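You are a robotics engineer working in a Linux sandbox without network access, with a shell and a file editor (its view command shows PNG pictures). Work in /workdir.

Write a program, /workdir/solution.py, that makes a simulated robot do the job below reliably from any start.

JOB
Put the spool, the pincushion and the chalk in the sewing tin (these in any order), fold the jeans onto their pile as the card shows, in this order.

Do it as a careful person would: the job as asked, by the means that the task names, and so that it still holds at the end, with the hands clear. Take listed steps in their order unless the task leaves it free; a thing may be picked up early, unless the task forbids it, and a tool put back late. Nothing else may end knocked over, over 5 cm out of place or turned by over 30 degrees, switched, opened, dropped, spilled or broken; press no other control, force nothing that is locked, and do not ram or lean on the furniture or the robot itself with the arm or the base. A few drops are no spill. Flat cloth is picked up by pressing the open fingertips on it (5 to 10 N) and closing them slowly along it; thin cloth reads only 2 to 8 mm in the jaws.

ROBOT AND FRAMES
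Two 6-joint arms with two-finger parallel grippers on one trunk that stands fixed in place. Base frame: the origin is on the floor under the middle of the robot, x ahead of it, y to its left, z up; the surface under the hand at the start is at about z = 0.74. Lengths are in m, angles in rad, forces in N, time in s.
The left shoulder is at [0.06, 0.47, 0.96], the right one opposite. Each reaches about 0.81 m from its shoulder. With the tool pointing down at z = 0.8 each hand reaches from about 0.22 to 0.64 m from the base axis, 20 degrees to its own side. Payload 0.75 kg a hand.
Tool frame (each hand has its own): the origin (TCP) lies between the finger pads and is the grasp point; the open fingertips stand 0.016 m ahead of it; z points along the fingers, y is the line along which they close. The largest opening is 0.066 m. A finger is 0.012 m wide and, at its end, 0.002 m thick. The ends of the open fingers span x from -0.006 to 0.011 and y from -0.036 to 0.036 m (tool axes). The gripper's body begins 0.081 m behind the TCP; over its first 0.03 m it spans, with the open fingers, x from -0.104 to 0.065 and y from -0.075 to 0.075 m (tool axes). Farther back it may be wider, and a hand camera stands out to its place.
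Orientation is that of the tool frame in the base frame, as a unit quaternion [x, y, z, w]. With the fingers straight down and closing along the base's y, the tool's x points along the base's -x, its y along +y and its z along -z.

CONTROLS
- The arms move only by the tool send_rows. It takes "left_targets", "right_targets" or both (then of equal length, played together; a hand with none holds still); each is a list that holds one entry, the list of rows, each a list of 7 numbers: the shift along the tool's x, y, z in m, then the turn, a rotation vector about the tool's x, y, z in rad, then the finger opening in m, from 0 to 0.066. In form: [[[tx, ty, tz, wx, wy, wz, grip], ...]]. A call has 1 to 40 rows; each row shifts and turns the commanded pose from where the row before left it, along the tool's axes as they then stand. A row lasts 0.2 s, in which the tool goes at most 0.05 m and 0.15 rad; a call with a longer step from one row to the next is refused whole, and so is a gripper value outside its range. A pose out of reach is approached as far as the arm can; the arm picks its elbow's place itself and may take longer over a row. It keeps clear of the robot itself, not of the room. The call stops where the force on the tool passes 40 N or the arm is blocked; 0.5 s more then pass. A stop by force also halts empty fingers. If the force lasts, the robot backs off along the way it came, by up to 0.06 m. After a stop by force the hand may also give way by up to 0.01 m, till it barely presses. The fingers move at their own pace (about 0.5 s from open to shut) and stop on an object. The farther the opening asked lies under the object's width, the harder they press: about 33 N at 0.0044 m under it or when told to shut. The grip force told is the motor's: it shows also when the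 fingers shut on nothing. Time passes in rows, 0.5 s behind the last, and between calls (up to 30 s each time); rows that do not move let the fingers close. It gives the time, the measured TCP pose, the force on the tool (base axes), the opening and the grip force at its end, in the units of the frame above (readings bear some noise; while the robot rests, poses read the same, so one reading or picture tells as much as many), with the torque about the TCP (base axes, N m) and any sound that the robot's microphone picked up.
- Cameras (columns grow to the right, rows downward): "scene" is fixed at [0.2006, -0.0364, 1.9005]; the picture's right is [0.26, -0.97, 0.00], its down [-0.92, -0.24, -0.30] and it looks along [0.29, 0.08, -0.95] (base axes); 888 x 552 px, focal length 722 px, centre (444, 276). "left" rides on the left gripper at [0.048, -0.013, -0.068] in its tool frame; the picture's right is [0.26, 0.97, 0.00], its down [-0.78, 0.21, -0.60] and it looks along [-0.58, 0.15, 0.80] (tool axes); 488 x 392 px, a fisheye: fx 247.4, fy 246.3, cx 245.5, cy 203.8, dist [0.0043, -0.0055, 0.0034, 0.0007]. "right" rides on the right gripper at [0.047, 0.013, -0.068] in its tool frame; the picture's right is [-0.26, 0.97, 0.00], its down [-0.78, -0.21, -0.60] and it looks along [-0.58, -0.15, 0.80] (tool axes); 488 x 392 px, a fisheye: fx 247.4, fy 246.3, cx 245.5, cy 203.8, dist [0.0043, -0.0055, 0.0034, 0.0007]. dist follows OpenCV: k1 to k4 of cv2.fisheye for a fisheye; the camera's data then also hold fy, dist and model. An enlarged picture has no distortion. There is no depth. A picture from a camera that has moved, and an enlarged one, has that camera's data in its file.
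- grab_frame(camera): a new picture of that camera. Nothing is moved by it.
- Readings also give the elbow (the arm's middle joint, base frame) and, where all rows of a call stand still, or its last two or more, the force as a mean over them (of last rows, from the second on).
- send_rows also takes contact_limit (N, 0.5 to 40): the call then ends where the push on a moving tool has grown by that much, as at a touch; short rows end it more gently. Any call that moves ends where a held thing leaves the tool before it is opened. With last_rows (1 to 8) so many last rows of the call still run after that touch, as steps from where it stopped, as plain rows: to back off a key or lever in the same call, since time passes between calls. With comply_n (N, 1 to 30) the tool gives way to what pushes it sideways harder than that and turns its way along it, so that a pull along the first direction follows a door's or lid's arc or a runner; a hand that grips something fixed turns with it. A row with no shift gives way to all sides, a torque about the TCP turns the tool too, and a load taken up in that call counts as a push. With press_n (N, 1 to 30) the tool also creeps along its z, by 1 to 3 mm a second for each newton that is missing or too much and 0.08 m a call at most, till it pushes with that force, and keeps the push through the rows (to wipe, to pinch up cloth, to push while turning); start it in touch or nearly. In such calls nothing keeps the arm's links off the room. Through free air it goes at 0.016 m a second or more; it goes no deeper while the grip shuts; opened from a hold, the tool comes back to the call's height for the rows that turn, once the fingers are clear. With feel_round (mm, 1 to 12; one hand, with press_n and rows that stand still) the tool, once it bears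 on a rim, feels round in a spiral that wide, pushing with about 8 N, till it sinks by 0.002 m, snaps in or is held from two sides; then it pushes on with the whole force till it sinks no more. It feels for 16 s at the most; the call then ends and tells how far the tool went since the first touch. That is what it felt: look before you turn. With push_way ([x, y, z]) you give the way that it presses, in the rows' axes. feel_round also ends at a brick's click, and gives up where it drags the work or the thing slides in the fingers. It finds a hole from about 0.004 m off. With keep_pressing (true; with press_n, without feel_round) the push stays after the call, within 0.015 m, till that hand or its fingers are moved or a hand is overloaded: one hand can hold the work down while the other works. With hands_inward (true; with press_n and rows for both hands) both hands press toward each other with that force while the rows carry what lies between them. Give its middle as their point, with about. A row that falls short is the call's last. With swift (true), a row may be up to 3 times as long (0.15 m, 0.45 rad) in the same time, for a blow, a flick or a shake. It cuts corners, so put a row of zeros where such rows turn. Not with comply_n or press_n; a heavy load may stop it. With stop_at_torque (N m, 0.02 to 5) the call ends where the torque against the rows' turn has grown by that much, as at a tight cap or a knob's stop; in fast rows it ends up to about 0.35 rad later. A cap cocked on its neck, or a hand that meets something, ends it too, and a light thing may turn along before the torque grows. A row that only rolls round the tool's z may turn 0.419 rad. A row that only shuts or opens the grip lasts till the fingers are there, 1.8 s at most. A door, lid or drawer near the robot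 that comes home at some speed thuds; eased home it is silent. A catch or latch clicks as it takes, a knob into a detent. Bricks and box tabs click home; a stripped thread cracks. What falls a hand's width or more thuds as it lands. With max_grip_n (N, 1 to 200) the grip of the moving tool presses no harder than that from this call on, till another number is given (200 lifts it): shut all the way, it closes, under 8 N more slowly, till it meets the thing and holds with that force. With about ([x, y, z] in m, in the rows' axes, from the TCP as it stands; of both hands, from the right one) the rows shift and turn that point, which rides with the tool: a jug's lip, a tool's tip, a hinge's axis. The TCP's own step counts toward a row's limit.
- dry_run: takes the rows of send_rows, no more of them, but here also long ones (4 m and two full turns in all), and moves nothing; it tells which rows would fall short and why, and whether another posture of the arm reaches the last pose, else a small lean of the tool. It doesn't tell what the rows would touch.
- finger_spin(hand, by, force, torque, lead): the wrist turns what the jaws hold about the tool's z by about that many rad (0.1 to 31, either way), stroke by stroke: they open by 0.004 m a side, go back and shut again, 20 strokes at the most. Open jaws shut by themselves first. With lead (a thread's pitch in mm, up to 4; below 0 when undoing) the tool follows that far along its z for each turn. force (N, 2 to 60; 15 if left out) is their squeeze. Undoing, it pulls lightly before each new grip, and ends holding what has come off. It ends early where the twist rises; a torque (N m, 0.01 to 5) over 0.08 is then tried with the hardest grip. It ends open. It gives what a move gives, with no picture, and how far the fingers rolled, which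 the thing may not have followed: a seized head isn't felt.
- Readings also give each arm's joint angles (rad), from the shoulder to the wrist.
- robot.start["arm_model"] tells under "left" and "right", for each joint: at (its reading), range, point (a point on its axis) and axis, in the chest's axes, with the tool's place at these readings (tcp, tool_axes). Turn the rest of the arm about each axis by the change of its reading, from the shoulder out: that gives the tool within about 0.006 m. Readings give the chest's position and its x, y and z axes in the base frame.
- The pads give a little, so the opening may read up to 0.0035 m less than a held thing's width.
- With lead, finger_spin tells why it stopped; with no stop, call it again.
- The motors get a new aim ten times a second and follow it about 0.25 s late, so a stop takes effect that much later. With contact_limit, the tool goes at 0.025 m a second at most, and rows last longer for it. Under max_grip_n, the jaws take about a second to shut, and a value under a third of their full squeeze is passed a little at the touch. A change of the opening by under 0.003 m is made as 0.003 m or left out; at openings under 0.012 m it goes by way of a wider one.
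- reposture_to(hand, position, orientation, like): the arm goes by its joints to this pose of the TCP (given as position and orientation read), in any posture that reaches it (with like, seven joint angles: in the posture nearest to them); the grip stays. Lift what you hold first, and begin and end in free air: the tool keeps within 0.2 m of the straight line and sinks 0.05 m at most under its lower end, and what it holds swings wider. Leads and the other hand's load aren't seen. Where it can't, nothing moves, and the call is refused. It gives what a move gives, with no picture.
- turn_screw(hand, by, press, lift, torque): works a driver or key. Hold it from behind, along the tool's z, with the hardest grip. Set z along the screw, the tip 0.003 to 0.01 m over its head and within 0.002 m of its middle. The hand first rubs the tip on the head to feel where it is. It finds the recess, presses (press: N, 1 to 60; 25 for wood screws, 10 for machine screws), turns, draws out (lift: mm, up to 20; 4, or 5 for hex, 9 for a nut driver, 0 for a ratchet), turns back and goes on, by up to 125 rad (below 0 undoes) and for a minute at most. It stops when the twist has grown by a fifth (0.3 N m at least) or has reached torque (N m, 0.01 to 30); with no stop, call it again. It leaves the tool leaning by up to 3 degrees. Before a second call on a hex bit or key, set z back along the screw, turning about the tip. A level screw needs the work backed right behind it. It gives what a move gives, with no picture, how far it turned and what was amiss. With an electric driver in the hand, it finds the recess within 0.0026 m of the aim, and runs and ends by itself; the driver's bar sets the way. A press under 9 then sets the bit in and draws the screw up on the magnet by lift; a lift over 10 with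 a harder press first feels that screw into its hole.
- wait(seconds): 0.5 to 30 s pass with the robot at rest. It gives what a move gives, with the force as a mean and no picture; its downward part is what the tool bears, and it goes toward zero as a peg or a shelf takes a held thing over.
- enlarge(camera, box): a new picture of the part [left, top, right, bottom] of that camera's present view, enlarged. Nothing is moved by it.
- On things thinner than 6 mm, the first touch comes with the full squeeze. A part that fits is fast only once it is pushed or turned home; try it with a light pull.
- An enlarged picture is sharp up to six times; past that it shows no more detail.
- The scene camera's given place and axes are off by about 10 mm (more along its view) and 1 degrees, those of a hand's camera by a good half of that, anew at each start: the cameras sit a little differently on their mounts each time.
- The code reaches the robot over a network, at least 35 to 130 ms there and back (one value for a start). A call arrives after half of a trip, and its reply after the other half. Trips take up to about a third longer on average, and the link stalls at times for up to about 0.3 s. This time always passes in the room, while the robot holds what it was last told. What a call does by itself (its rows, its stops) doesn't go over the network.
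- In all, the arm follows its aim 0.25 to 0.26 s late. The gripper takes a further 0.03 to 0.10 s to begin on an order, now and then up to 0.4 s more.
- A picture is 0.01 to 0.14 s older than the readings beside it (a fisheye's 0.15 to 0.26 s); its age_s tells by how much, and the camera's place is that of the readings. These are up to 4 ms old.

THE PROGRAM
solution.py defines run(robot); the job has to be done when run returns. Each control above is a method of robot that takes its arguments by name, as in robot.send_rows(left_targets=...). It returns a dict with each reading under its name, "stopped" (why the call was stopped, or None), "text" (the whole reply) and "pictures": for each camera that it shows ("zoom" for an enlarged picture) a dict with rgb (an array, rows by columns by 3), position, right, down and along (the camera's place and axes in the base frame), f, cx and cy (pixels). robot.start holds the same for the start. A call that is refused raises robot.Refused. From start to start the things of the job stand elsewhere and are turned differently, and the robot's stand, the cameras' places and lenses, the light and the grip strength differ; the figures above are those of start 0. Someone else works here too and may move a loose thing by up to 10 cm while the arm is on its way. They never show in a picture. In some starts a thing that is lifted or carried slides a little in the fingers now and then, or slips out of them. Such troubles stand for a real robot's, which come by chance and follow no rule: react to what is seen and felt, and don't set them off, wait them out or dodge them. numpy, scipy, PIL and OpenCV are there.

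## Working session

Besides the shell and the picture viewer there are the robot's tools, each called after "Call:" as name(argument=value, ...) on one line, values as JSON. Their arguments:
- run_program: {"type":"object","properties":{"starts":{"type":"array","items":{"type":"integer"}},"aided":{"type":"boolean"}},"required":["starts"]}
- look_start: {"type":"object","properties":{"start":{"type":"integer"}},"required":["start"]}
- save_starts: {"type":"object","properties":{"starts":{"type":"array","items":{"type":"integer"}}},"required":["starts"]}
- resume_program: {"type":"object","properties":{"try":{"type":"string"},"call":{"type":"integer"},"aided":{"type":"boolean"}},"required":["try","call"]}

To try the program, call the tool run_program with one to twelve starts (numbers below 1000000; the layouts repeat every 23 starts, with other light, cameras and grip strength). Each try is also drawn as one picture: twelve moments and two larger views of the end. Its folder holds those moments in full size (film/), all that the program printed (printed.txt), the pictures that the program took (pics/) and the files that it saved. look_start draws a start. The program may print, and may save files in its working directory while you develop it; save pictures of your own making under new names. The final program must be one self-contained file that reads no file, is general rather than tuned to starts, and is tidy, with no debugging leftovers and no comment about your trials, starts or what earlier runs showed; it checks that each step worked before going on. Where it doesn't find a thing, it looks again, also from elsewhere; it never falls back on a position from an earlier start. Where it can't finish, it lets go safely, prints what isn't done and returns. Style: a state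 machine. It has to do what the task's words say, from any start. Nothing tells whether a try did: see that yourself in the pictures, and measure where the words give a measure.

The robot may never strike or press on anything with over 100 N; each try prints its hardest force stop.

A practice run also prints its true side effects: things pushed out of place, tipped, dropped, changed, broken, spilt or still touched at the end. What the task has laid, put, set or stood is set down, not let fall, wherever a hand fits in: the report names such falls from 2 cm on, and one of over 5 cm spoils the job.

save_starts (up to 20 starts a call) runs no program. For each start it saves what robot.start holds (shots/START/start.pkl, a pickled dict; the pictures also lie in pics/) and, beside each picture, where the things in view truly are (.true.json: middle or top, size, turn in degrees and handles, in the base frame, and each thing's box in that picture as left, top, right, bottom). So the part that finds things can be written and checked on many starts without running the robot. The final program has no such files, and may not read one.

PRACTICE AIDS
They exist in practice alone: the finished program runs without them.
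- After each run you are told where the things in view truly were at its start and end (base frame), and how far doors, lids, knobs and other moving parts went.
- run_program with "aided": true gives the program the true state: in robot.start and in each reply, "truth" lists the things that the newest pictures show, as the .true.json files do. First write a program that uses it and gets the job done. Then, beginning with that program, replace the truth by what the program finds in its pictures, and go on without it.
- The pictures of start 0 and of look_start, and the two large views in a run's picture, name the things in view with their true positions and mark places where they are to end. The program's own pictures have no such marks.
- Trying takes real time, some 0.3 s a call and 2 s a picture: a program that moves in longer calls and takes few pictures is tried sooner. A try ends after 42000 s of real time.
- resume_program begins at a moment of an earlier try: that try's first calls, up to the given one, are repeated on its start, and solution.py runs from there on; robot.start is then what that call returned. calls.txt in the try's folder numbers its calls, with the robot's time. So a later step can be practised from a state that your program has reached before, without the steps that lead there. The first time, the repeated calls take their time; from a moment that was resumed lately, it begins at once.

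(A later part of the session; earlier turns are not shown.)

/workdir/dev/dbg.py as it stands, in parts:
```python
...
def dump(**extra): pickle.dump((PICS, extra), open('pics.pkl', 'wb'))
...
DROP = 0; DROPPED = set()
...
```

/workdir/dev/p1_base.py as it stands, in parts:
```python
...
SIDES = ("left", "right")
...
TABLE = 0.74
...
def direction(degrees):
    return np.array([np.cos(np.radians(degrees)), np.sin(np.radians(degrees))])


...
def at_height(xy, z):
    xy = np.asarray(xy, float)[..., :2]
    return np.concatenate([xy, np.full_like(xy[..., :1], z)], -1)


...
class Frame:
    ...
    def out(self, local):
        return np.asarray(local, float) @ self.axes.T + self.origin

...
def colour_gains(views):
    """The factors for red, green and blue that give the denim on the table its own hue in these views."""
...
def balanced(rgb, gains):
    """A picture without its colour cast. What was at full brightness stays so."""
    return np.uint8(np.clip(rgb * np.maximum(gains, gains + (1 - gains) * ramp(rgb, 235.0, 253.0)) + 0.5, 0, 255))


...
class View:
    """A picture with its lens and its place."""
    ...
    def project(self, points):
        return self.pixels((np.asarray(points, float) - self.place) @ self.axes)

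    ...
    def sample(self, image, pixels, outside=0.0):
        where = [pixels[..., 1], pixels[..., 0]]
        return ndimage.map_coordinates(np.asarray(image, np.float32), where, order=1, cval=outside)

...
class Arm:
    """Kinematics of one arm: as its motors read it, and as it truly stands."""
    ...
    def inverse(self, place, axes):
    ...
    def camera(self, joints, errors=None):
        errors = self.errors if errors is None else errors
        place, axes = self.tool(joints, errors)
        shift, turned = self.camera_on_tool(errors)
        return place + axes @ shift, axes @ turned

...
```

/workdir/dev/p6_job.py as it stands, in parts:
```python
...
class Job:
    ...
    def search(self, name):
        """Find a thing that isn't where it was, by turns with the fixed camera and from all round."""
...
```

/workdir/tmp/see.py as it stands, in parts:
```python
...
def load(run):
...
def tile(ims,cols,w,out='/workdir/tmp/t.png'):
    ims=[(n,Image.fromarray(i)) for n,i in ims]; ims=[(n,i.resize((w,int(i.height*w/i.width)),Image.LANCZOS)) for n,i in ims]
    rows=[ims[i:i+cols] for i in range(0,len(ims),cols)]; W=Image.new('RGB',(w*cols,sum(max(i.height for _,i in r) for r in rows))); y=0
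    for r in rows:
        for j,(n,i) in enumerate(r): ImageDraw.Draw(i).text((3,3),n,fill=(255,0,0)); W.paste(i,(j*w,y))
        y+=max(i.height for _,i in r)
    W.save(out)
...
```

Call:
run_program(starts=[126,142,129,130,131,132,133,134,135,136,137,138], aided=true)

```text
start 126: the program ran to its end; ended at 267 s after 208 calls; force stops 0; side effects: none; picture: runs/030_start126/film.png
truly, at the start (base frame, m): spool middle [0.573, 0.455, 0.76], turned 19.0 degrees; sewing tin top [0.43, 0.47, 0.744], turned -90.0 degrees; pincushion middle [0.682, -0.431, 0.757], turned -155.0 degrees; chalk middle [0.637, 0.544, 0.75], turned 66.0 degrees; blue jeans middle [0.485, 0.055, 0.744], its own corners (two of the hem, then the upper outer ends) [[0.274, -0.249, 0.749], [0.648, -0.278, 0.749], [0.636, 0.369, 0.748], [0.386, 0.387, 0.751]], the middle of its top edge [0.509, 0.379, 0.742], 100% lying open; sewing tin middle [0.43, 0.47, 0.757], turned -90.0 degrees
truly, at the end (base frame, m): spool middle [0.499, 0.472, 0.761], turned 0.0 degrees; sewing tin top [0.433, 0.47, 0.744], turned -90.0 degrees; pincushion middle [0.391, 0.47, 0.761], turned -80.0 degrees; chalk middle [0.455, 0.471, 0.754], turned 0.0 degrees; blue jeans middle [0.485, 0.055, 0.744], its own corners (two of the hem, then the upper outer ends) [[0.274, -0.249, 0.749], [0.648, -0.278, 0.749], [0.636, 0.369, 0.748], [0.386, 0.387, 0.751]], the middle of its top edge [0.509, 0.379, 0.742], 100% lying open; folded jeans middle [0.407, -0.429, 0.779], turned -100.0 degrees; folded jeans middle [0.404, -0.426, 0.753], turned -103.0 degrees; sewing tin middle [0.433, 0.47, 0.757], turned -90.0 degrees

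start 142: the program ran to its end; ended at 321 s after 242 calls; force stops 0; side effects: jeans chalk was dropped, not set down; chalk was let fall 8 cm into its place; picture: runs/030_start142/film.png
truly, at the start (base frame, m): spool middle [0.655, 0.477, 0.76], turned 40.0 degrees; sewing tin top [0.43, 0.37, 0.744], turned -90.0 degrees; pincushion middle [0.642, -0.464, 0.757], turned 20.0 degrees; chalk middle [0.622, 0.295, 0.75], turned -97.0 degrees; blue jeans middle [0.469, -0.036, 0.744], its own corners (two of the hem, then the upper outer ends) [[0.271, -0.349, 0.749], [0.646, -0.362, 0.749], [0.603, 0.284, 0.747], [0.356, 0.292, 0.751]], the middle of its top edge [0.48, 0.289, 0.742], 100% lying open; sewing tin middle [0.43, 0.37, 0.757], turned -90.0 degrees
truly, at the end (base frame, m): spool middle [0.447, 0.365, 0.761], turned 90.0 degrees; sewing tin top [0.432, 0.373, 0.744], turned -90.0 degrees; pincushion middle [0.382, 0.375, 0.761], turned 179.0 degrees; chalk middle [0.485, 0.345, 0.754], turned -93.0 degrees; blue jeans middle [0.469, -0.036, 0.744], its own corners (two of the hem, then the upper outer ends) [[0.27, -0.349, 0.749], [0.646, -0.362, 0.749], [0.606, 0.284, 0.747], [0.356, 0.292, 0.751]], the middle of its top edge [0.48, 0.289, 0.742], 100% lying open; folded jeans middle [0.436, -0.511, 0.779], turned -101.0 degrees; folded jeans middle [0.433, -0.508, 0.753], turned -104.0 degrees; sewing tin middle [0.432, 0.373, 0.757], turned -90.0 degrees

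start 129: the program ran to its end; ended at 256 s after 213 calls; force stops 0; side effects: jeans chalk was dropped, not set down; chalk was let fall 5 cm into its place; picture: runs/030_start129/film.png
truly, at the start (base frame, m): spool middle [0.684, 0.442, 0.76], turned -90.0 degrees; sewing tin top [0.43, 0.47, 0.744], turned -90.0 degrees; pincushion middle [0.621, -0.312, 0.757], turned 168.0 degrees; chalk middle [0.609, 0.403, 0.75], turned -16.0 degrees; blue jeans middle [0.47, 0.047, 0.744], its own corners (two of the hem, then the upper outer ends) [[0.282, -0.273, 0.749], [0.658, -0.273, 0.749], [0.597, 0.371, 0.748], [0.346, 0.371, 0.751]], the middle of its top edge [0.47, 0.372, 0.742], 100% lying open; folded jeans middle [0.387, -0.402, 0.779], turned -97.0 degrees; folded jeans middle [0.384, -0.397, 0.753], turned -99.0 degrees; sewing tin middle [0.43, 0.47, 0.757], turned -90.0 degrees
truly, at the end (base frame, m): spool middle [0.684, 0.442, 0.76], turned -90.0 degrees; sewing tin top [0.43, 0.47, 0.744], turned -90.0 degrees; pincushion middle [0.621, -0.312, 0.757], turned 168.0 degrees; chalk middle [0.563, 0.391, 0.765], turned 2.0 degrees; blue jeans middle [0.47, 0.047, 0.744], its own corners (two of the hem, then the upper outer ends) [[0.282, -0.273, 0.749], [0.658, -0.273, 0.749], [0.598, 0.371, 0.748], [0.346, 0.371, 0.751]], the middle of its top edge [0.47, 0.372, 0.742], 100% lying open; folded jeans middle [0.387, -0.402, 0.779], turned -97.0 degrees; folded jeans middle [0.384, -0.397, 0.753], turned -99.0 degrees; sewing tin middle [0.43, 0.47, 0.757], turned -90.0 degrees
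Stopped: could not find the chalk. Not done: spool, chalk, pincushion, jeans.

start 130: the program ran to its end; ended at 295 s after 266 calls; force stops 0; side effects: jeans pins was dropped, not set down; pincushion was let fall 7 cm into its place; picture: runs/030_start130/film.png
truly, at the start (base frame, m): spool middle [0.579, 0.482, 0.76], turned 132.0 degrees; sewing tin top [0.43, 0.47, 0.744], turned -90.0 degrees; pincushion middle [0.603, -0.41, 0.757], turned -29.0 degrees; chalk middle [0.673, 0.344, 0.75], turned 84.0 degrees; blue jeans middle [0.47, 0.047, 0.744], its own corners (two of the hem, then the upper outer ends) [[0.282, -0.272, 0.749], [0.658, -0.272, 0.749], [0.597, 0.372, 0.748], [0.346, 0.371, 0.751]], the middle of its top edge [0.47, 0.372, 0.742], 100% lying open; sewing tin middle [0.43, 0.47, 0.757], turned -90.0 degrees
truly, at the end (base frame, m): spool middle [0.51, 0.47, 0.761], turned 92.0 degrees; sewing tin top [0.448, 0.47, 0.744], turned -88.0 degrees; pincushion middle [0.591, -0.353, 0.761], turned -141.0 degrees; chalk middle [0.474, 0.474, 0.754], turned 92.0 degrees; blue jeans middle [0.47, 0.047, 0.744], its own corners (two of the hem, then the upper outer ends) [[0.282, -0.272, 0.749], [0.658, -0.272, 0.749], [0.597, 0.372, 0.748], [0.346, 0.371, 0.751]], the middle of its top edge [0.47, 0.372, 0.742], 100% lying open; folded jeans middle [0.412, -0.412, 0.779], turned -100.0 degrees; folded jeans middle [0.409, -0.409, 0.753], turned -102.0 degrees; sewing tin middle [0.448, 0.47, 0.757], turned -88.0 degrees
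Stopped: could not find the pincushion. Not done: pincushion, jeans.

start 131: the program ran to its end; ended at 260 s after 252 calls; force stops 0; side effects: jeans pins was dropped, not set down; pincushion was let fall 7 cm into its place; picture: runs/030_start131/film.png
truly, at the start (base frame, m): spool middle [0.599, 0.433, 0.76], turned -69.0 degrees; sewing tin top [0.43, 0.47, 0.744], turned -90.0 degrees; pincushion middle [0.594, -0.344, 0.757], turned 110.0 degrees; chalk middle [0.65, 0.502, 0.75], turned -148.0 degrees; blue jeans middle [0.498, 0.049, 0.744], its own corners (two of the hem, then the upper outer ends) [[0.301, -0.265, 0.749], [0.677, -0.275, 0.749], [0.634, 0.37, 0.748], [0.383, 0.376, 0.751]], the middle of its top edge [0.507, 0.374, 0.742], 100% lying open; sewing tin middle [0.43, 0.47, 0.757], turned -90.0 degrees
truly, at the end (base frame, m): spool middle [0.492, 0.472, 0.761], turned -89.0 degrees; sewing tin top [0.431, 0.47, 0.744], turned -90.0 degrees; pincushion middle [0.604, -0.341, 0.757], turned 102.0 degrees; chalk middle [0.445, 0.471, 0.754], turned 180.0 degrees; blue jeans middle [0.498, 0.049, 0.744], its own corners (two of the hem, then the upper outer ends) [[0.301, -0.265, 0.749], [0.677, -0.275, 0.749], [0.634, 0.37, 0.748], [0.383, 0.376, 0.751]], the middle of its top edge [0.507, 0.374, 0.742], 100% lying open; folded jeans middle [0.405, -0.405, 0.779], turned -78.0 degrees; folded jeans middle [0.394, -0.402, 0.753], turned -81.0 degrees; sewing tin middle [0.431, 0.47, 0.757], turned -90.0 degrees
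Stopped: could not find the pincushion. Not done: pincushion, jeans.

start 132: the program ran to its end; ended at 236 s after 239 calls; force stops 0; side effects: jeans pins was dropped, not set down; pincushion was let fall 8 cm into its place; picture: runs/030_start132/film.png
truly, at the start (base frame, m): spool middle [0.57, 0.444, 0.76], turned 84.0 degrees; sewing tin top [0.38, 0.42, 0.744], turned -90.0 degrees; pincushion middle [0.658, -0.428, 0.757], turned -5.0 degrees; chalk middle [0.571, 0.372, 0.75], turned -139.0 degrees; blue jeans middle [0.444, 0.011, 0.744], its own corners (two of the hem, then the upper outer ends) [[0.264, -0.313, 0.749], [0.639, -0.304, 0.749], [0.564, 0.338, 0.748], [0.313, 0.332, 0.751]], the middle of its top edge [0.437, 0.336, 0.742], 100% lying open; folded jeans middle [0.405, -0.49, 0.779], turned -86.0 degrees; folded jeans middle [0.396, -0.48, 0.753], turned -89.0 degrees; sewing tin middle [0.38, 0.42, 0.757], turned -90.0 degrees
truly, at the end (base frame, m): 
Stopped: could not find the pincushion. Not done: pincushion, jeans.

start 133: the program ran to its end; ended at 285 s after 268 calls; force stops 0; side effects: jeans pins was dropped, not set down; spool was let fall 3 cm into its place; pincushion was let fall 8 cm into its place; picture: runs/030_start133/film.png
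truly, at the start (base frame, m): spool middle [0.613, 0.401, 0.76], turned 99.0 degrees; sewing tin top [0.43, 0.37, 0.744], turned -90.0 degrees; pincushion middle [0.723, -0.34, 0.757], turned -164.0 degrees; chalk middle [0.603, 0.325, 0.75], turned 178.0 degrees; blue jeans middle [0.434, -0.06, 0.744], its own corners (two of the hem, then the upper outer ends) [[0.249, -0.381, 0.749], [0.624, -0.378, 0.749], [0.559, 0.265, 0.748], [0.307, 0.263, 0.751]], the middle of its top edge [0.431, 0.265, 0.742], 100% lying open; sewing tin middle [0.43, 0.37, 0.757], turned -90.0 degrees
truly, at the end (base frame, m): spool middle [0.473, 0.368, 0.764], turned 99.0 degrees; sewing tin top [0.433, 0.367, 0.744], turned -91.0 degrees; pincushion middle [0.444, 0.029, 0.757], turned -29.0 degrees; chalk middle [0.425, 0.367, 0.754], turned 178.0 degrees; blue jeans middle [0.434, -0.06, 0.744], its own corners (two of the hem, then the upper outer ends) [[0.249, -0.381, 0.749], [0.625, -0.378, 0.749], [0.559, 0.266, 0.746], [0.307, 0.263, 0.751]], the middle of its top edge [0.431, 0.265, 0.742], 100% lying open; folded jeans middle [0.401, -0.532, 0.779], turned -106.0 degrees; folded jeans middle [0.398, -0.528, 0.753], turned -108.0 degrees; sewing tin middle [0.433, 0.367, 0.757], turned -91.0 degrees
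Stopped: could not find the pincushion. Not done: pincushion, jeans.

start 134: the program ran to its end; ended at 254 s after 197 calls; force stops 0; side effects: jeans thread was dropped, not set down; spool was let fall 8 cm into its place; picture: runs/030_start134/film.png
truly, at the start (base frame, m): spool middle [0.59, 0.405, 0.76], turned -88.0 degrees; sewing tin top [0.43, 0.47, 0.744], turned -90.0 degrees; pincushion middle [0.625, -0.382, 0.757], turned -45.0 degrees; chalk middle [0.549, 0.575, 0.75], turned 96.0 degrees; blue jeans middle [0.442, 0.051, 0.744], its own corners (two of the hem, then the upper outer ends) [[0.268, -0.276, 0.749], [0.643, -0.26, 0.749], [0.556, 0.38, 0.748], [0.305, 0.369, 0.751]], the middle of its top edge [0.429, 0.376, 0.742], 100% lying open; folded jeans middle [0.407, -0.451, 0.779], turned -96.0 degrees; folded jeans middle [0.404, -0.446, 0.753], turned -99.0 degrees; sewing tin middle [0.43, 0.47, 0.757], turned -90.0 degrees
truly, at the end (base frame, m): spool middle [0.491, 0.436, 0.761], turned -89.0 degrees; sewing tin top [0.43, 0.47, 0.744], turned -90.0 degrees; pincushion middle [0.424, 0.468, 0.761], turned 28.0 degrees; chalk middle [0.494, 0.469, 0.769], turned 151.0 degrees; blue jeans middle [0.442, 0.051, 0.744], its own corners (two of the hem, then the upper outer ends) [[0.268, -0.276, 0.749], [0.643, -0.26, 0.749], [0.556, 0.38, 0.748], [0.305, 0.369, 0.751]], the middle of its top edge [0.429, 0.376, 0.742], 100% lying open; folded jeans middle [0.407, -0.451, 0.779], turned -96.0 degrees; folded jeans middle [0.404, -0.446, 0.753], turned -99.0 degrees; sewing tin middle [0.43, 0.47, 0.757], turned -90.0 degrees

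start 135: the program ran to its end; ended at 253 s after 202 calls; force stops 0; side effects: none; picture: runs/030_start135/film.png
truly, at the start (base frame, m): spool middle [0.65, 0.4, 0.76], turned -61.0 degrees; sewing tin top [0.43, 0.37, 0.744], turned -90.0 degrees; pincushion middle [0.662, -0.43, 0.757], turned 62.0 degrees; chalk middle [0.573, 0.491, 0.75], turned -93.0 degrees; blue jeans middle [0.452, -0.028, 0.744], its own corners (two of the hem, then the upper outer ends) [[0.269, -0.35, 0.749], [0.644, -0.345, 0.749], [0.575, 0.298, 0.748], [0.324, 0.294, 0.751]], the middle of its top edge [0.447, 0.297, 0.742], 100% lying open; folded jeans middle [0.423, -0.502, 0.779], turned -78.0 degrees; folded jeans middle [0.413, -0.499, 0.753], turned -81.0 degrees; sewing tin middle [0.43, 0.37, 0.757], turned -90.0 degrees
truly, at the end (base frame, m): spool middle [0.439, 0.372, 0.761], turned -90.0 degrees; sewing tin top [0.431, 0.375, 0.744], turned -90.0 degrees; pincushion middle [0.387, 0.375, 0.761], turned 138.0 degrees; chalk middle [0.485, 0.373, 0.754], turned -180.0 degrees; blue jeans middle [0.452, -0.028, 0.744], its own corners (two of the hem, then the upper outer ends) [[0.269, -0.35, 0.749], [0.644, -0.345, 0.749], [0.575, 0.299, 0.747], [0.324, 0.294, 0.751]], the middle of its top edge [0.447, 0.297, 0.742], 100% lying open; folded jeans middle [0.423, -0.502, 0.779], turned -78.0 degrees; folded jeans middle [0.413, -0.499, 0.753], turned -81.0 degrees; sewing tin middle [0.431, 0.375, 0.757], turned -90.0 degrees

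start 136: the program ran to its end; ended at 247 s after 192 calls; force stops 0; side effects: jeans thread was dropped, not set down; spool was let fall 7 cm into its place; picture: runs/030_start136/film.png
truly, at the start (base frame, m): spool middle [0.577, 0.436, 0.76], turned 135.0 degrees; sewing tin top [0.43, 0.47, 0.744], turned -90.0 degrees; pincushion middle [0.653, -0.475, 0.757], turned -27.0 degrees; chalk middle [0.728, 0.518, 0.75], turned 100.0 degrees; blue jeans middle [0.446, 0.044, 0.744], its own corners (two of the hem, then the upper outer ends) [[0.243, -0.266, 0.749], [0.618, -0.284, 0.749], [0.589, 0.362, 0.748], [0.338, 0.374, 0.751]], the middle of its top edge [0.462, 0.369, 0.742], 100% lying open; sewing tin middle [0.43, 0.47, 0.757], turned -90.0 degrees
truly, at the end (base frame, m): spool middle [0.465, 0.442, 0.761], turned 90.0 degrees; sewing tin top [0.43, 0.47, 0.744], turned -90.0 degrees; pincushion middle [0.379, 0.47, 0.761], turned 30.0 degrees; chalk middle [0.43, 0.469, 0.754], turned 90.0 degrees; blue jeans middle [0.446, 0.044, 0.744], its own corners (two of the hem, then the upper outer ends) [[0.243, -0.266, 0.749], [0.618, -0.284, 0.749], [0.589, 0.362, 0.748], [0.338, 0.374, 0.751]], the middle of its top edge [0.462, 0.369, 0.742], 100% lying open; folded jeans middle [0.381, -0.401, 0.779], turned -95.0 degrees; folded jeans middle [0.378, -0.395, 0.753], turned -98.0 degrees; sewing tin middle [0.43, 0.47, 0.757], turned -90.0 degrees

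start 137: the program ran to its end; ended at 336 s after 289 calls; force stops 0; side effects: jeans pins was dropped, not set down; pincushion was let fall 5 cm into its place; picture: runs/030_start137/film.png
truly, at the start (base frame, m): spool middle [0.641, 0.384, 0.76], turned -30.0 degrees; sewing tin top [0.43, 0.37, 0.744], turned -90.0 degrees; pincushion middle [0.738, -0.461, 0.757], turned -136.0 degrees; chalk middle [0.646, 0.476, 0.75], turned -114.0 degrees; blue jeans middle [0.443, -0.046, 0.744], its own corners (two of the hem, then the upper outer ends) [[0.242, -0.358, 0.749], [0.617, -0.373, 0.749], [0.583, 0.273, 0.748], [0.332, 0.283, 0.751]], the middle of its top edge [0.456, 0.279, 0.742], 100% lying open; sewing tin middle [0.43, 0.37, 0.757], turned -90.0 degrees
truly, at the end (base frame, m): spool middle [0.441, 0.368, 0.761], turned -91.0 degrees; sewing tin top [0.431, 0.37, 0.744], turned -90.0 degrees; pincushion middle [0.404, -0.114, 0.757], turned -133.0 degrees; chalk middle [0.487, 0.369, 0.754], turned 179.0 degrees; blue jeans middle [0.443, -0.046, 0.744], its own corners (two of the hem, then the upper outer ends) [[0.242, -0.358, 0.749], [0.618, -0.373, 0.749], [0.584, 0.273, 0.746], [0.332, 0.283, 0.751]], the middle of its top edge [0.456, 0.279, 0.742], 100% lying open; folded jeans middle [0.437, -0.531, 0.779], turned -63.0 degrees; sewing tin middle [0.431, 0.37, 0.757], turned -90.0 degrees; folded jeans middle [0.427, -0.53, 0.753], turned -66.0 degrees
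Stopped: could not find the pincushion. Not done: pincushion, jeans.

start 138: the program ran to its end; ended at 256 s after 217 calls; force stops 0; side effects: none; picture: runs/030_start138/film.png
truly, at the start (base frame, m): spool middle [0.655, 0.392, 0.76], turned 26.0 degrees; sewing tin top [0.43, 0.42, 0.744], turned -90.0 degrees; pincushion middle [0.732, -0.372, 0.757], turned -79.0 degrees; chalk middle [0.565, 0.421, 0.75], turned -58.0 degrees; blue jeans middle [0.47, -0.003, 0.744], its own corners (two of the hem, then the upper outer ends) [[0.282, -0.323, 0.749], [0.658, -0.323, 0.749], [0.597, 0.321, 0.748], [0.346, 0.321, 0.751]], the middle of its top edge [0.47, 0.322, 0.742], 100% lying open; sewing tin middle [0.43, 0.42, 0.757], turned -90.0 degrees
truly, at the end (base frame, m): spool middle [0.457, 0.417, 0.761], turned 90.0 degrees; sewing tin top [0.435, 0.425, 0.744], turned -90.0 degrees; pincushion middle [0.391, 0.424, 0.761], turned -38.0 degrees; chalk middle [0.494, 0.424, 0.754], turned -90.0 degrees; blue jeans middle [0.47, -0.003, 0.744], its own corners (two of the hem, then the upper outer ends) [[0.282, -0.323, 0.749], [0.658, -0.323, 0.749], [0.598, 0.321, 0.748], [0.346, 0.321, 0.751]], the middle of its top edge [0.47, 0.322, 0.742], 100% lying open; folded jeans middle [0.407, -0.48, 0.779], turned -98.0 degrees; folded jeans middle [0.404, -0.476, 0.753], turned -100.0 degrees; sewing tin middle [0.435, 0.425, 0.757], turned -90.0 degrees
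```

```bash
cd /workdir; grep "DROP" runs/030*/log.txt | python3 -c "
import sys,re
for l in sys.stdin:
    m=re.search(r'start(\d+).*DROP (\w+) (\w+) (\d+) \[(.*?)\] .*centre.: \[(.*?)\].*tilt.: (\d+)',l)
    if m:
        h=[float(x) for x in m[5].split()]; c=[float(x) for x in m[6].split(',')]
        print(m[1],m[2][:5],m[3][0],m[4],'d=%d'%(1000*((h[0]-c[0])**2+(h[1]-c[1])**2)**.5),c[2],m[7],end=' | ')
    else: print(l[:80])
"; python3 - <<'E'
import glob,cv2,numpy as np,json,sys
sys.path.insert(0,'/workdir'); exec(open('/workdir/tmp/see.py').read().split("if __name__")[0])
ims=[]
for n,p in ((130,(0.591,-0.353)),(131,(0.604,-0.341)),(133,(0.444,0.029)),(137,(0.404,-0.114)),(129,(0.563,0.391))):
    fs=sorted(glob.glob(f'runs/030_start{n}/pics/*.png'))[-19:]; c=[]
    for f in fs:
        j=json.load(open(f[:-4]+'.json')); j['rgb']=np.array(Image.open(f).convert('RGB')); v=View(j); P=at_height(p,0.757); u=v.project(P).astype(int); d=np.linalg.norm(P-v.place)
        if 30<u[0]<v.rgb.shape[1]-30 and 30<u[1]<v.rgb.shape[0]-30 and v.light[u[1],u[0]]>70:
            r=int(0.07/d*v.focal[0]); c.append((0 if 'scene' in f else d,f'{n} {f[-13:-4]} {d:.2f}',v.rgb[max(0,u[1]-r):u[1]+r,max(0,u[0]-r):u[0]+r]))
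    c.sort(key=lambda x:x[0]); c=(c+[(0,'',np.zeros((9,9,3),np.uint8))]*8)[:8]; ims+=[(a,cv2.resize(b,(200,200))) for _,a,b in c]
tile(ims,8,180)
E
```

```text
126 spool l 4 d=55 0.757 90 | 126 chalk l 5 d=66 0.75 0 | 126 pincu r 9 d=170 0.757 0 | 126 pincu l 3 d=40 0.757 0 | 129 chalk l 7 d=86 0.765 90 | 130 spool l 6 d=149 0.757 90 | 130 chalk l 5 d=44 0.75 0 | 130 pincu r 9 d=101 0.761 135 | 131 spool l 6 d=77 0.757 90 | 131 chalk l 4 d=67 0.75 0 | 131 pincu r 6 d=113 0.766 83 | 132 spool l 5 d=51 0.76 0 | 132 chalk l 6 d=57 0.75 0 | 132 pincu r 8 d=112 0.762 119 | 133 spool l 7 d=68 0.795 1 | 133 chalk l 3 d=51 0.75 0 | 133 pincu r 3 d=44 0.757 0 | 133 pincu l 9 d=151 0.762 120 | 134 chalk l 7 d=67 0.765 90 | 134 spool l 9 d=93 0.761 90 | 134 pincu r 6 d=50 0.757 0 | 134 pincu l 3 d=23 0.757 0 | 135 chalk l 7 d=33 0.75 0 | 135 spool l 5 d=28 0.757 90 | 135 pincu r 3 d=64 0.757 0 | 135 pincu l 5 d=69 0.757 0 | 136 spool l 6 d=14 0.761 90 | 136 chalk l 9 d=44 0.75 0 | 136 pincu r 4 d=57 0.757 0 | 136 pincu l 6 d=66 0.757 0 | 137 chalk l 9 d=36 0.75 0 | 137 spool l 5 d=36 0.757 90 | 137 pincu r 4 d=61 0.757 0 | 137 pincu l 4 d=88 0.757 0 | 138 chalk l 4 d=35 0.75 0 | 138 spool l 6 d=60 0.757 90 | 138 pincu r 9 d=39 0.757 0 | 138 pincu l 5 d=95 0.757 0 | 142 chalk l 7 d=2 0.754 0 | 142 spool l 9 d=69 0.757 90 | 142 pincu r 9 d=82 0.757 0 | 142 pincu l 6 d=22 0.757 0 | 
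```

View /workdir/tmp/t.png

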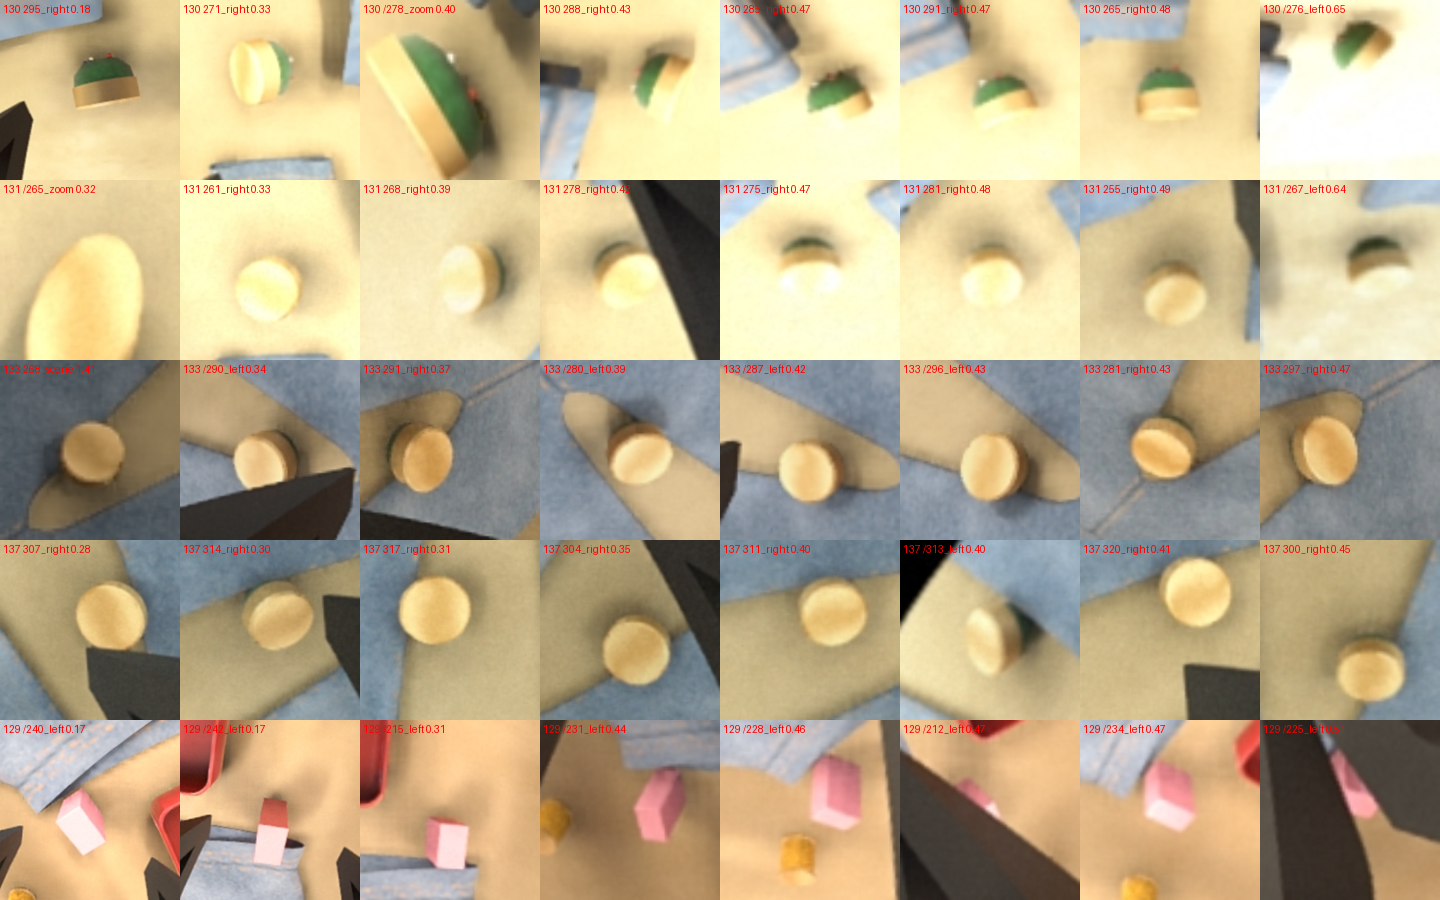

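```bash
cd /workdir && for n in 129 130 132; do echo "--- $n"; awk '/DROP (pincushion|chalk)/{s=""} {s=s"\n"$0} END{print s}' runs/030_start$n/log.txt | grep "saw\|no \|DROP\|refused\|aim" | cut -c1-125 | head -14; done; grep gains runs/030_start129/log.txt; echo; grep -A22 "DROP spool" runs/030_start133/log.txt | cut -c1-150; python3 tmp/see.py 4 400 "030/129:hover#2,hover#3,search" "030/132:search"
```

```text
--- 129
   DROP chalk left 7 [0.4882 0.4336 0.8221] {'name': 'chalk', 'centre': [0.563, 0.391, 0.765], 'size': [0.05, 0.032, 0.02], '
   saw chalk [0.559 0.397] yaw 75 g 0.740 fit 0.82 shape 2 err [-4.  6.] dyaw 73 true z 0.765 tilt 90
   saw chalk [0.559 0.396] yaw 89 g 0.740 fit 0.85 shape 2 err [-4.  5.] dyaw 87 true z 0.765 tilt 90
   no chalk
   saw chalk [0.557 0.399] yaw 116 g 0.740 fit 0.90 shape 2 err [-6.  8.] dyaw -66 true z 0.765 tilt 90
   saw chalk [0.567 0.382] yaw 98 g 0.740 fit 0.55 shape 0 err [ 4. -9.] dyaw -84 true z 0.765 tilt 90
   no chalk
   saw chalk [0.559 0.399] yaw 75 g 0.740 fit 0.81 shape 2 err [-4.  8.] dyaw 73 true z 0.765 tilt 90
   saw chalk [0.559 0.396] yaw 89 g 0.740 fit 0.84 shape 2 err [-4.  5.] dyaw 87 true z 0.765 tilt 90
   no chalk
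   saw chalk [0.554 0.399] yaw 93 g 0.740 fit 0.90 shape 2 err [-9.  8.] dyaw -89 true z 0.765 tilt 90
   no chalk
   saw chalk [0.559 0.397] yaw 76 g 0.740 fit 0.82 shape 2 err [-4.  6.] dyaw 74 true z 0.765 tilt 90
   saw chalk [0.559 0.395] yaw 91 g 0.740 fit 0.85 shape 2 err [-4.  4.] dyaw 89 true z 0.765 tilt 90
--- 130
   DROP pincushion right 9 [ 0.5183 -0.2825  0.8314] {'name': 'pincushion', 'centre': [0.591, -0.353, 0.761], 'size': [0.048,
   no pincushion
   saw pincushion [ 0.59  -0.363] yaw 0 g 0.740 fit 0.49 shape 0 err [ -1. -10.] dyaw -39 true z 0.761 tilt 135
   saw pincushion [ 0.556 -0.361] yaw -0 g 0.740 fit 0.45 shape 1 err [-35.  -8.] dyaw -40 true z 0.761 tilt 135
   no pincushion
   no pincushion
   saw pincushion [ 0.589 -0.36 ] yaw 0 g 0.740 fit 0.47 shape 0 err [-2. -7.] dyaw -39 true z 0.761 tilt 135
   saw pincushion [ 0.555 -0.362] yaw -1 g 0.740 fit 0.45 shape 1 err [-36.  -9.] dyaw -40 true z 0.761 tilt 135
   no pincushion
   no pincushion
   saw pincushion [ 0.516 -0.371] yaw -0 g 0.792 fit 0.48 shape 1 err [-75. -18.] dyaw -39 true z 0.761 tilt 135
   no pincushion
   no pincushion
   saw pincushion [ 0.554 -0.357] yaw 359 g 0.740 fit 0.48 shape 1 err [-37.  -4.] dyaw -40 true z 0.761 tilt 135
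--- 132
   DROP pincushion right 8 [ 0.5155 -0.3754  0.8165] {'name': 'pincushion', 'centre': [0.622, -0.412, 0.762], 'size': [0.048,
   no pincushion
   no pincushion
   no pincushion
   no pincushion
   no pincushion
   no pincushion
   no pincushion
   no pincushion
   gains {'left': array([0.9315, 1.    , 1.0172]), 'right': array([0.9931, 1.    , 0.9767]), 'scene': array([0.9673, 1.    , 0.989 ])}

   DROP spool left 7 [0.4477 0.3892 0.8332] {'name': 'spool', 'centre': [0.514, 0.407, 0.795], 'size': [0.034, 0.034, 0.04], 'yaw': 100.0, 'tilt': 1, 
   saw spool [0.52  0.416] yaw 0 g 0.744 fit 0.66 shape 0 err [6. 9.] dyaw 80 true z 0.795 tilt 1
== choose_thing spool t=49
== approach_thing spool t=49
hover     t=53.0/80 l [0.4913 0.4138 0.8249] z=[ 0. -0. -1.] F=[2.7, 0.2, 2.5] w=0.0661 g=0.2
   saw spool [0.526 0.415] yaw 0 g 0.740 fit 0.54 shape 0 err [12.  8.] dyaw 80 true z 0.795 tilt 0
== take_thing spool t=53
down      t=56.6/83 l [0.5244 0.4141 0.7419] z=[-0.  0. -1.] F=[0.5, -0.2, 3.3] w=0.0661 g=0.1
   aim [0.5259 0.4151 0.744 ] yaw 3 lean 0 width 0.034 blocked False (0, 0.0, 0.0, 0.066, 0.003)
settled   t=58.5/84 l [0.5245 0.4147 0.743 ] z=[-0.01 -0.   -1.  ] F=[-4.0, 1.4, -1.3] w=0.0661 g=0.1
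shut      t=62.4/88 l [0.5264 0.4141 0.7435] z=[-0.  0. -1.] F=[1.5, 0.5, -0.9] w=0.0241 g=9.7
   saw spool [0.526 0.415] yaw 0 g 0.740 fit 0.54 shape 0 err [13.  6.] dyaw 77 true z 0.795 tilt 1
== stow_thing spool t=62
carried   t=65.1/90 l [0.3918 0.3763 0.8425] z=[ 0.01 -0.   -1.  ] F=[7.3, -1.6, -2.2] w=0.0241 g=10.3
   saw tin [0.425 0.374] yaw 0 g 0.740 fit 0.95 shape 0 err [-5.  4.] dyaw 0 true z 0.757 tilt 0
   slot -0.065 0.04 0.062 0.065 []
lowered   t=67.1/93 l [0.4636 0.374  0.7952] z=[-0. -0. -1.] F=[-7.6, 1.8, 1.0] w=0.0241 g=9.7
lowered   t=68.3/94 l [0.4639 0.3751 0.7557] z=[-0.01  0.   -1.  ] F=[-0.3, -0.5, 3.1] w=0.0241 g=9.8
lowered   t=69.2/95 l [0.4872 0.3727 0.7601] z=[ 0.01  0.   -1.  ] F=[-7.6, 2.8, 1.0] w=0.0241 g=10.3
touched   t=71.8/98 l [0.488  0.3732 0.7428] z=[ 0.  0. -1.] F=[-8.1, 1.5, 10.0] w=0.0241 g=9.6
   aim [0.4876 0.3743 0.7475]
   true {'name': 'spool', 'centre': [0.474, 0.369, 0.794], 'size': [0.034, 0.034, 0.04], 'yaw': 100.0, 'tilt': 1, 'foot_top_z': [0.774, 0.815]}
== check_tin spool t=75
```

View /workdir/tmp/t.png

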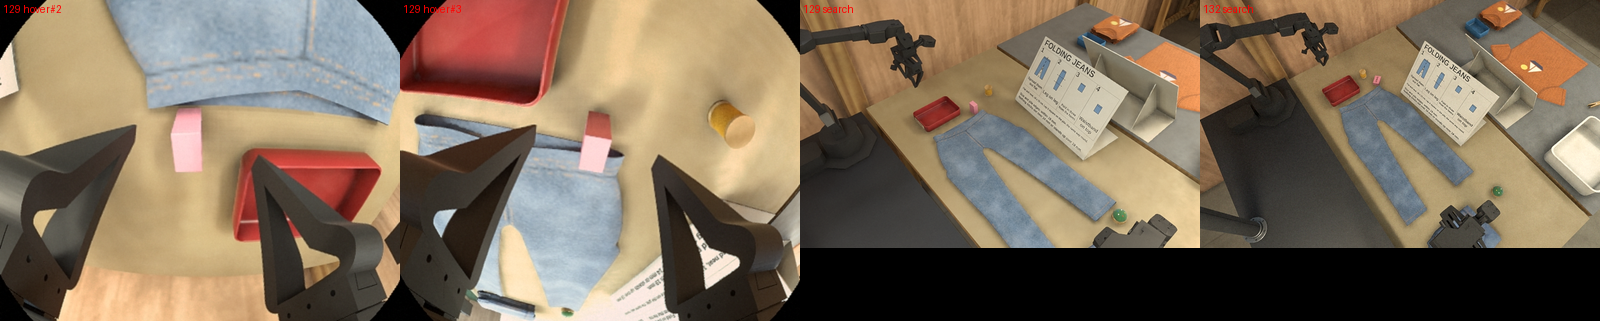

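```bash
cd /workdir; cat > tmp/disc_data.py <<'E'
"""collect last survey views (with calibrated places + balance) of runs where the pincushion lay overturned"""
exec(open('tmp/see.py').read().split("if __name__")[0]); import json,re
S0=pickle.load(open('shots/0/start.pkl','rb')); out=[]
for run,p in (('030_start131',(0.604,-0.341)),('030_start133',(0.444,0.029)),('030_start137',(0.404,-0.114)),('030_start132',None),('029_start142',(0.263,0.291)),('030_start130',(0.591,-0.353))):
    V,e=load(run); fs=[f for f in sorted(glob.glob(f'runs/{run}/pics/*.png')) if 'zoom' not in f][-19:]; G={}
    for h in SIDES:
        first=sorted(glob.glob(f'runs/{run}/pics/*_{h}.png'))[1]; raw=np.array(Image.open(first).convert('RGB')).astype(float); b=V['cal0'+h[0]].rgb; m=(raw.max(-1)<200)&(raw.min(-1)>60); G[h]=np.median(b[m]/raw[m],0)
    for f in fs:
        j=json.load(open(f[:-4]+'.json')); cam=f[:-4].split('_')[-1]; rgb=np.array(Image.open(f).convert('RGB')); j['rgb']=rgb; v=View(j)
        if cam=='scene': g=colour_gains([v])
        else:
            g=G[cam]; a=Arm(cam,S0); a.errors,a.mount=e['cal'][cam]; axes=v.axes@a.mount[1].T; q=a.inverse(v.place-axes@a.mount[0],axes); v.place,v.axes=a.camera(q); v.clear=V['cal0'+cam[0]].clear
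        out.append((run,p,cam,dict(j,rgb=balanced(rgb,g),position=v.place,right=v.axes[:,0],down=v.axes[:,1],along=v.axes[:,2]),v.clear))
pickle.dump(out,open('tmp/discs.pkl','wb')); print(len(out))
E
python3 tmp/disc_data.py; cat > tmp/disc.py <<'E'
exec(open('tmp/see.py').read().split("if __name__")[0]); exec(open('dev/p4_things.py').read()); import time
def discs(view,z,far=0.6,q=25):
    cell=0.002; grid=np.moveaxis(np.mgrid[0.2:0.86:cell,-0.8:0.8:cell],0,-1); points=at_height(grid,z); pixels=view.project(points)
    light=view.sample(view.light*view.clear,pixels)
    wood=view.sample((view.yellowness>0.05)&(view.redness>-0.02)&(view.redness<0.2)&view.clear,pixels)>0.5
    cells=np.argwhere(ndimage.binary_erosion(wood,iterations=7)&(np.linalg.norm(points-view.place,axis=-1)<far))
    if not len(cells): return 0,None
    circle=np.array([direction(a) for a in range(0,360,15)])/cell
    ring=lambda r:np.log(ndimage.map_coordinates(light,np.moveaxis(cells[:,None]+r*circle,-1,0),order=1)+20)
    inner,outer=ring(0.0205),ring(0.0275)
    step=np.where(outer>np.log(45),inner-outer,0)
    score=np.percentile(step,q,axis=1)-0.5*np.median(np.abs(inner-ring(0.012)),axis=1)
    k=score.argmax(); return score[k],grid[tuple(cells[k])]
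last=None
for run,p,cam,pic,clear in pickle.load(open('tmp/discs.pkl','rb')):
    v=View(pic); v.clear=clear; t=time.time(); s,c=discs(v,TABLE+0.036,2 if cam=='scene' else 0.6); t=time.time()-t
    if run!=last: print('\n',run,p,f'{t:.1f}s',end=' '); last=run
    if s>0.02: print(f'{cam[0]} {s:.2f}', ('ok%d'%(1000*np.linalg.norm(c-p)) if p and np.linalg.norm(c-p)<0.03 else f'X{np.round(c,2)}'),end=' | ')
E
python3 tmp/disc.py
```

```text
114

 030_start131 (0.604, -0.341) 0.4s s 0.17 ok15 | r 0.08 ok10 | r 0.04 ok9 | l 0.02 X[ 0.36 -0.23] | r 0.04 ok12 | l 0.03 X[0.47 0.14] | r 0.04 X[ 0.32 -0.28] | l 0.06 X[0.49 0.46] | r 0.04 ok8 | 
 030_start133 (0.444, 0.029) 0.7s s 0.24 ok5 | l 0.10 ok6 | r 0.17 ok3 | l 0.12 ok8 | r 0.08 ok5 | l 0.10 ok4 | r 0.17 ok3 | l 0.15 ok13 | r 0.28 ok2 | l 0.04 X[0.52 0.3 ] | l 0.17 ok5 | l 0.03 X[0.67 0.21] | r 0.20 ok4 | l 0.26 ok3 | l 0.15 ok4 | r 0.26 ok3 | 
 030_start137 (0.404, -0.114) 0.6s s 0.21 ok4 | r 0.18 ok8 | l 0.02 X[0.52 0.3 ] | r 0.21 ok8 | l 0.03 X[0.54 0.32] | r 0.16 ok8 | l 0.06 ok4 | r 0.30 ok8 | l 0.03 X[0.52 0.29] | r 0.13 ok8 | l 0.06 ok4 | r 0.20 ok4 | l 0.02 ok8 | r 0.13 ok5 | r 0.26 ok4 | l 0.07 ok8 | r 0.25 ok3 | 
 030_start132 None 0.6s s 0.15 X[ 0.61 -0.43] | r 0.12 X[ 0.59 -0.41] | r 0.03 X[ 0.23 -0.44] | r 0.13 X[ 0.59 -0.41] | l 0.02 X[0.23 0.1 ] | r 0.05 X[ 0.59 -0.41] | r 0.10 X[ 0.6  -0.41] | r 0.11 X[ 0.6  -0.41] | 
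 029_start142 (0.263, 0.291) 0.6s s 0.32 ok11 | l 0.05 X[0.69 0.24] | l 0.48 ok5 | r 0.02 X[ 0.8  -0.17] | l 0.65 ok5 | r 0.39 ok7 | l 0.59 ok7 | l 0.57 ok7 | 
 030_start130 (0.591, -0.353) 0.2s l 0.02 X[0.44 0.14] | l 0.03 X[0.52 0.45] | r 0.03 X[ 0.53 -0.32] | 
```

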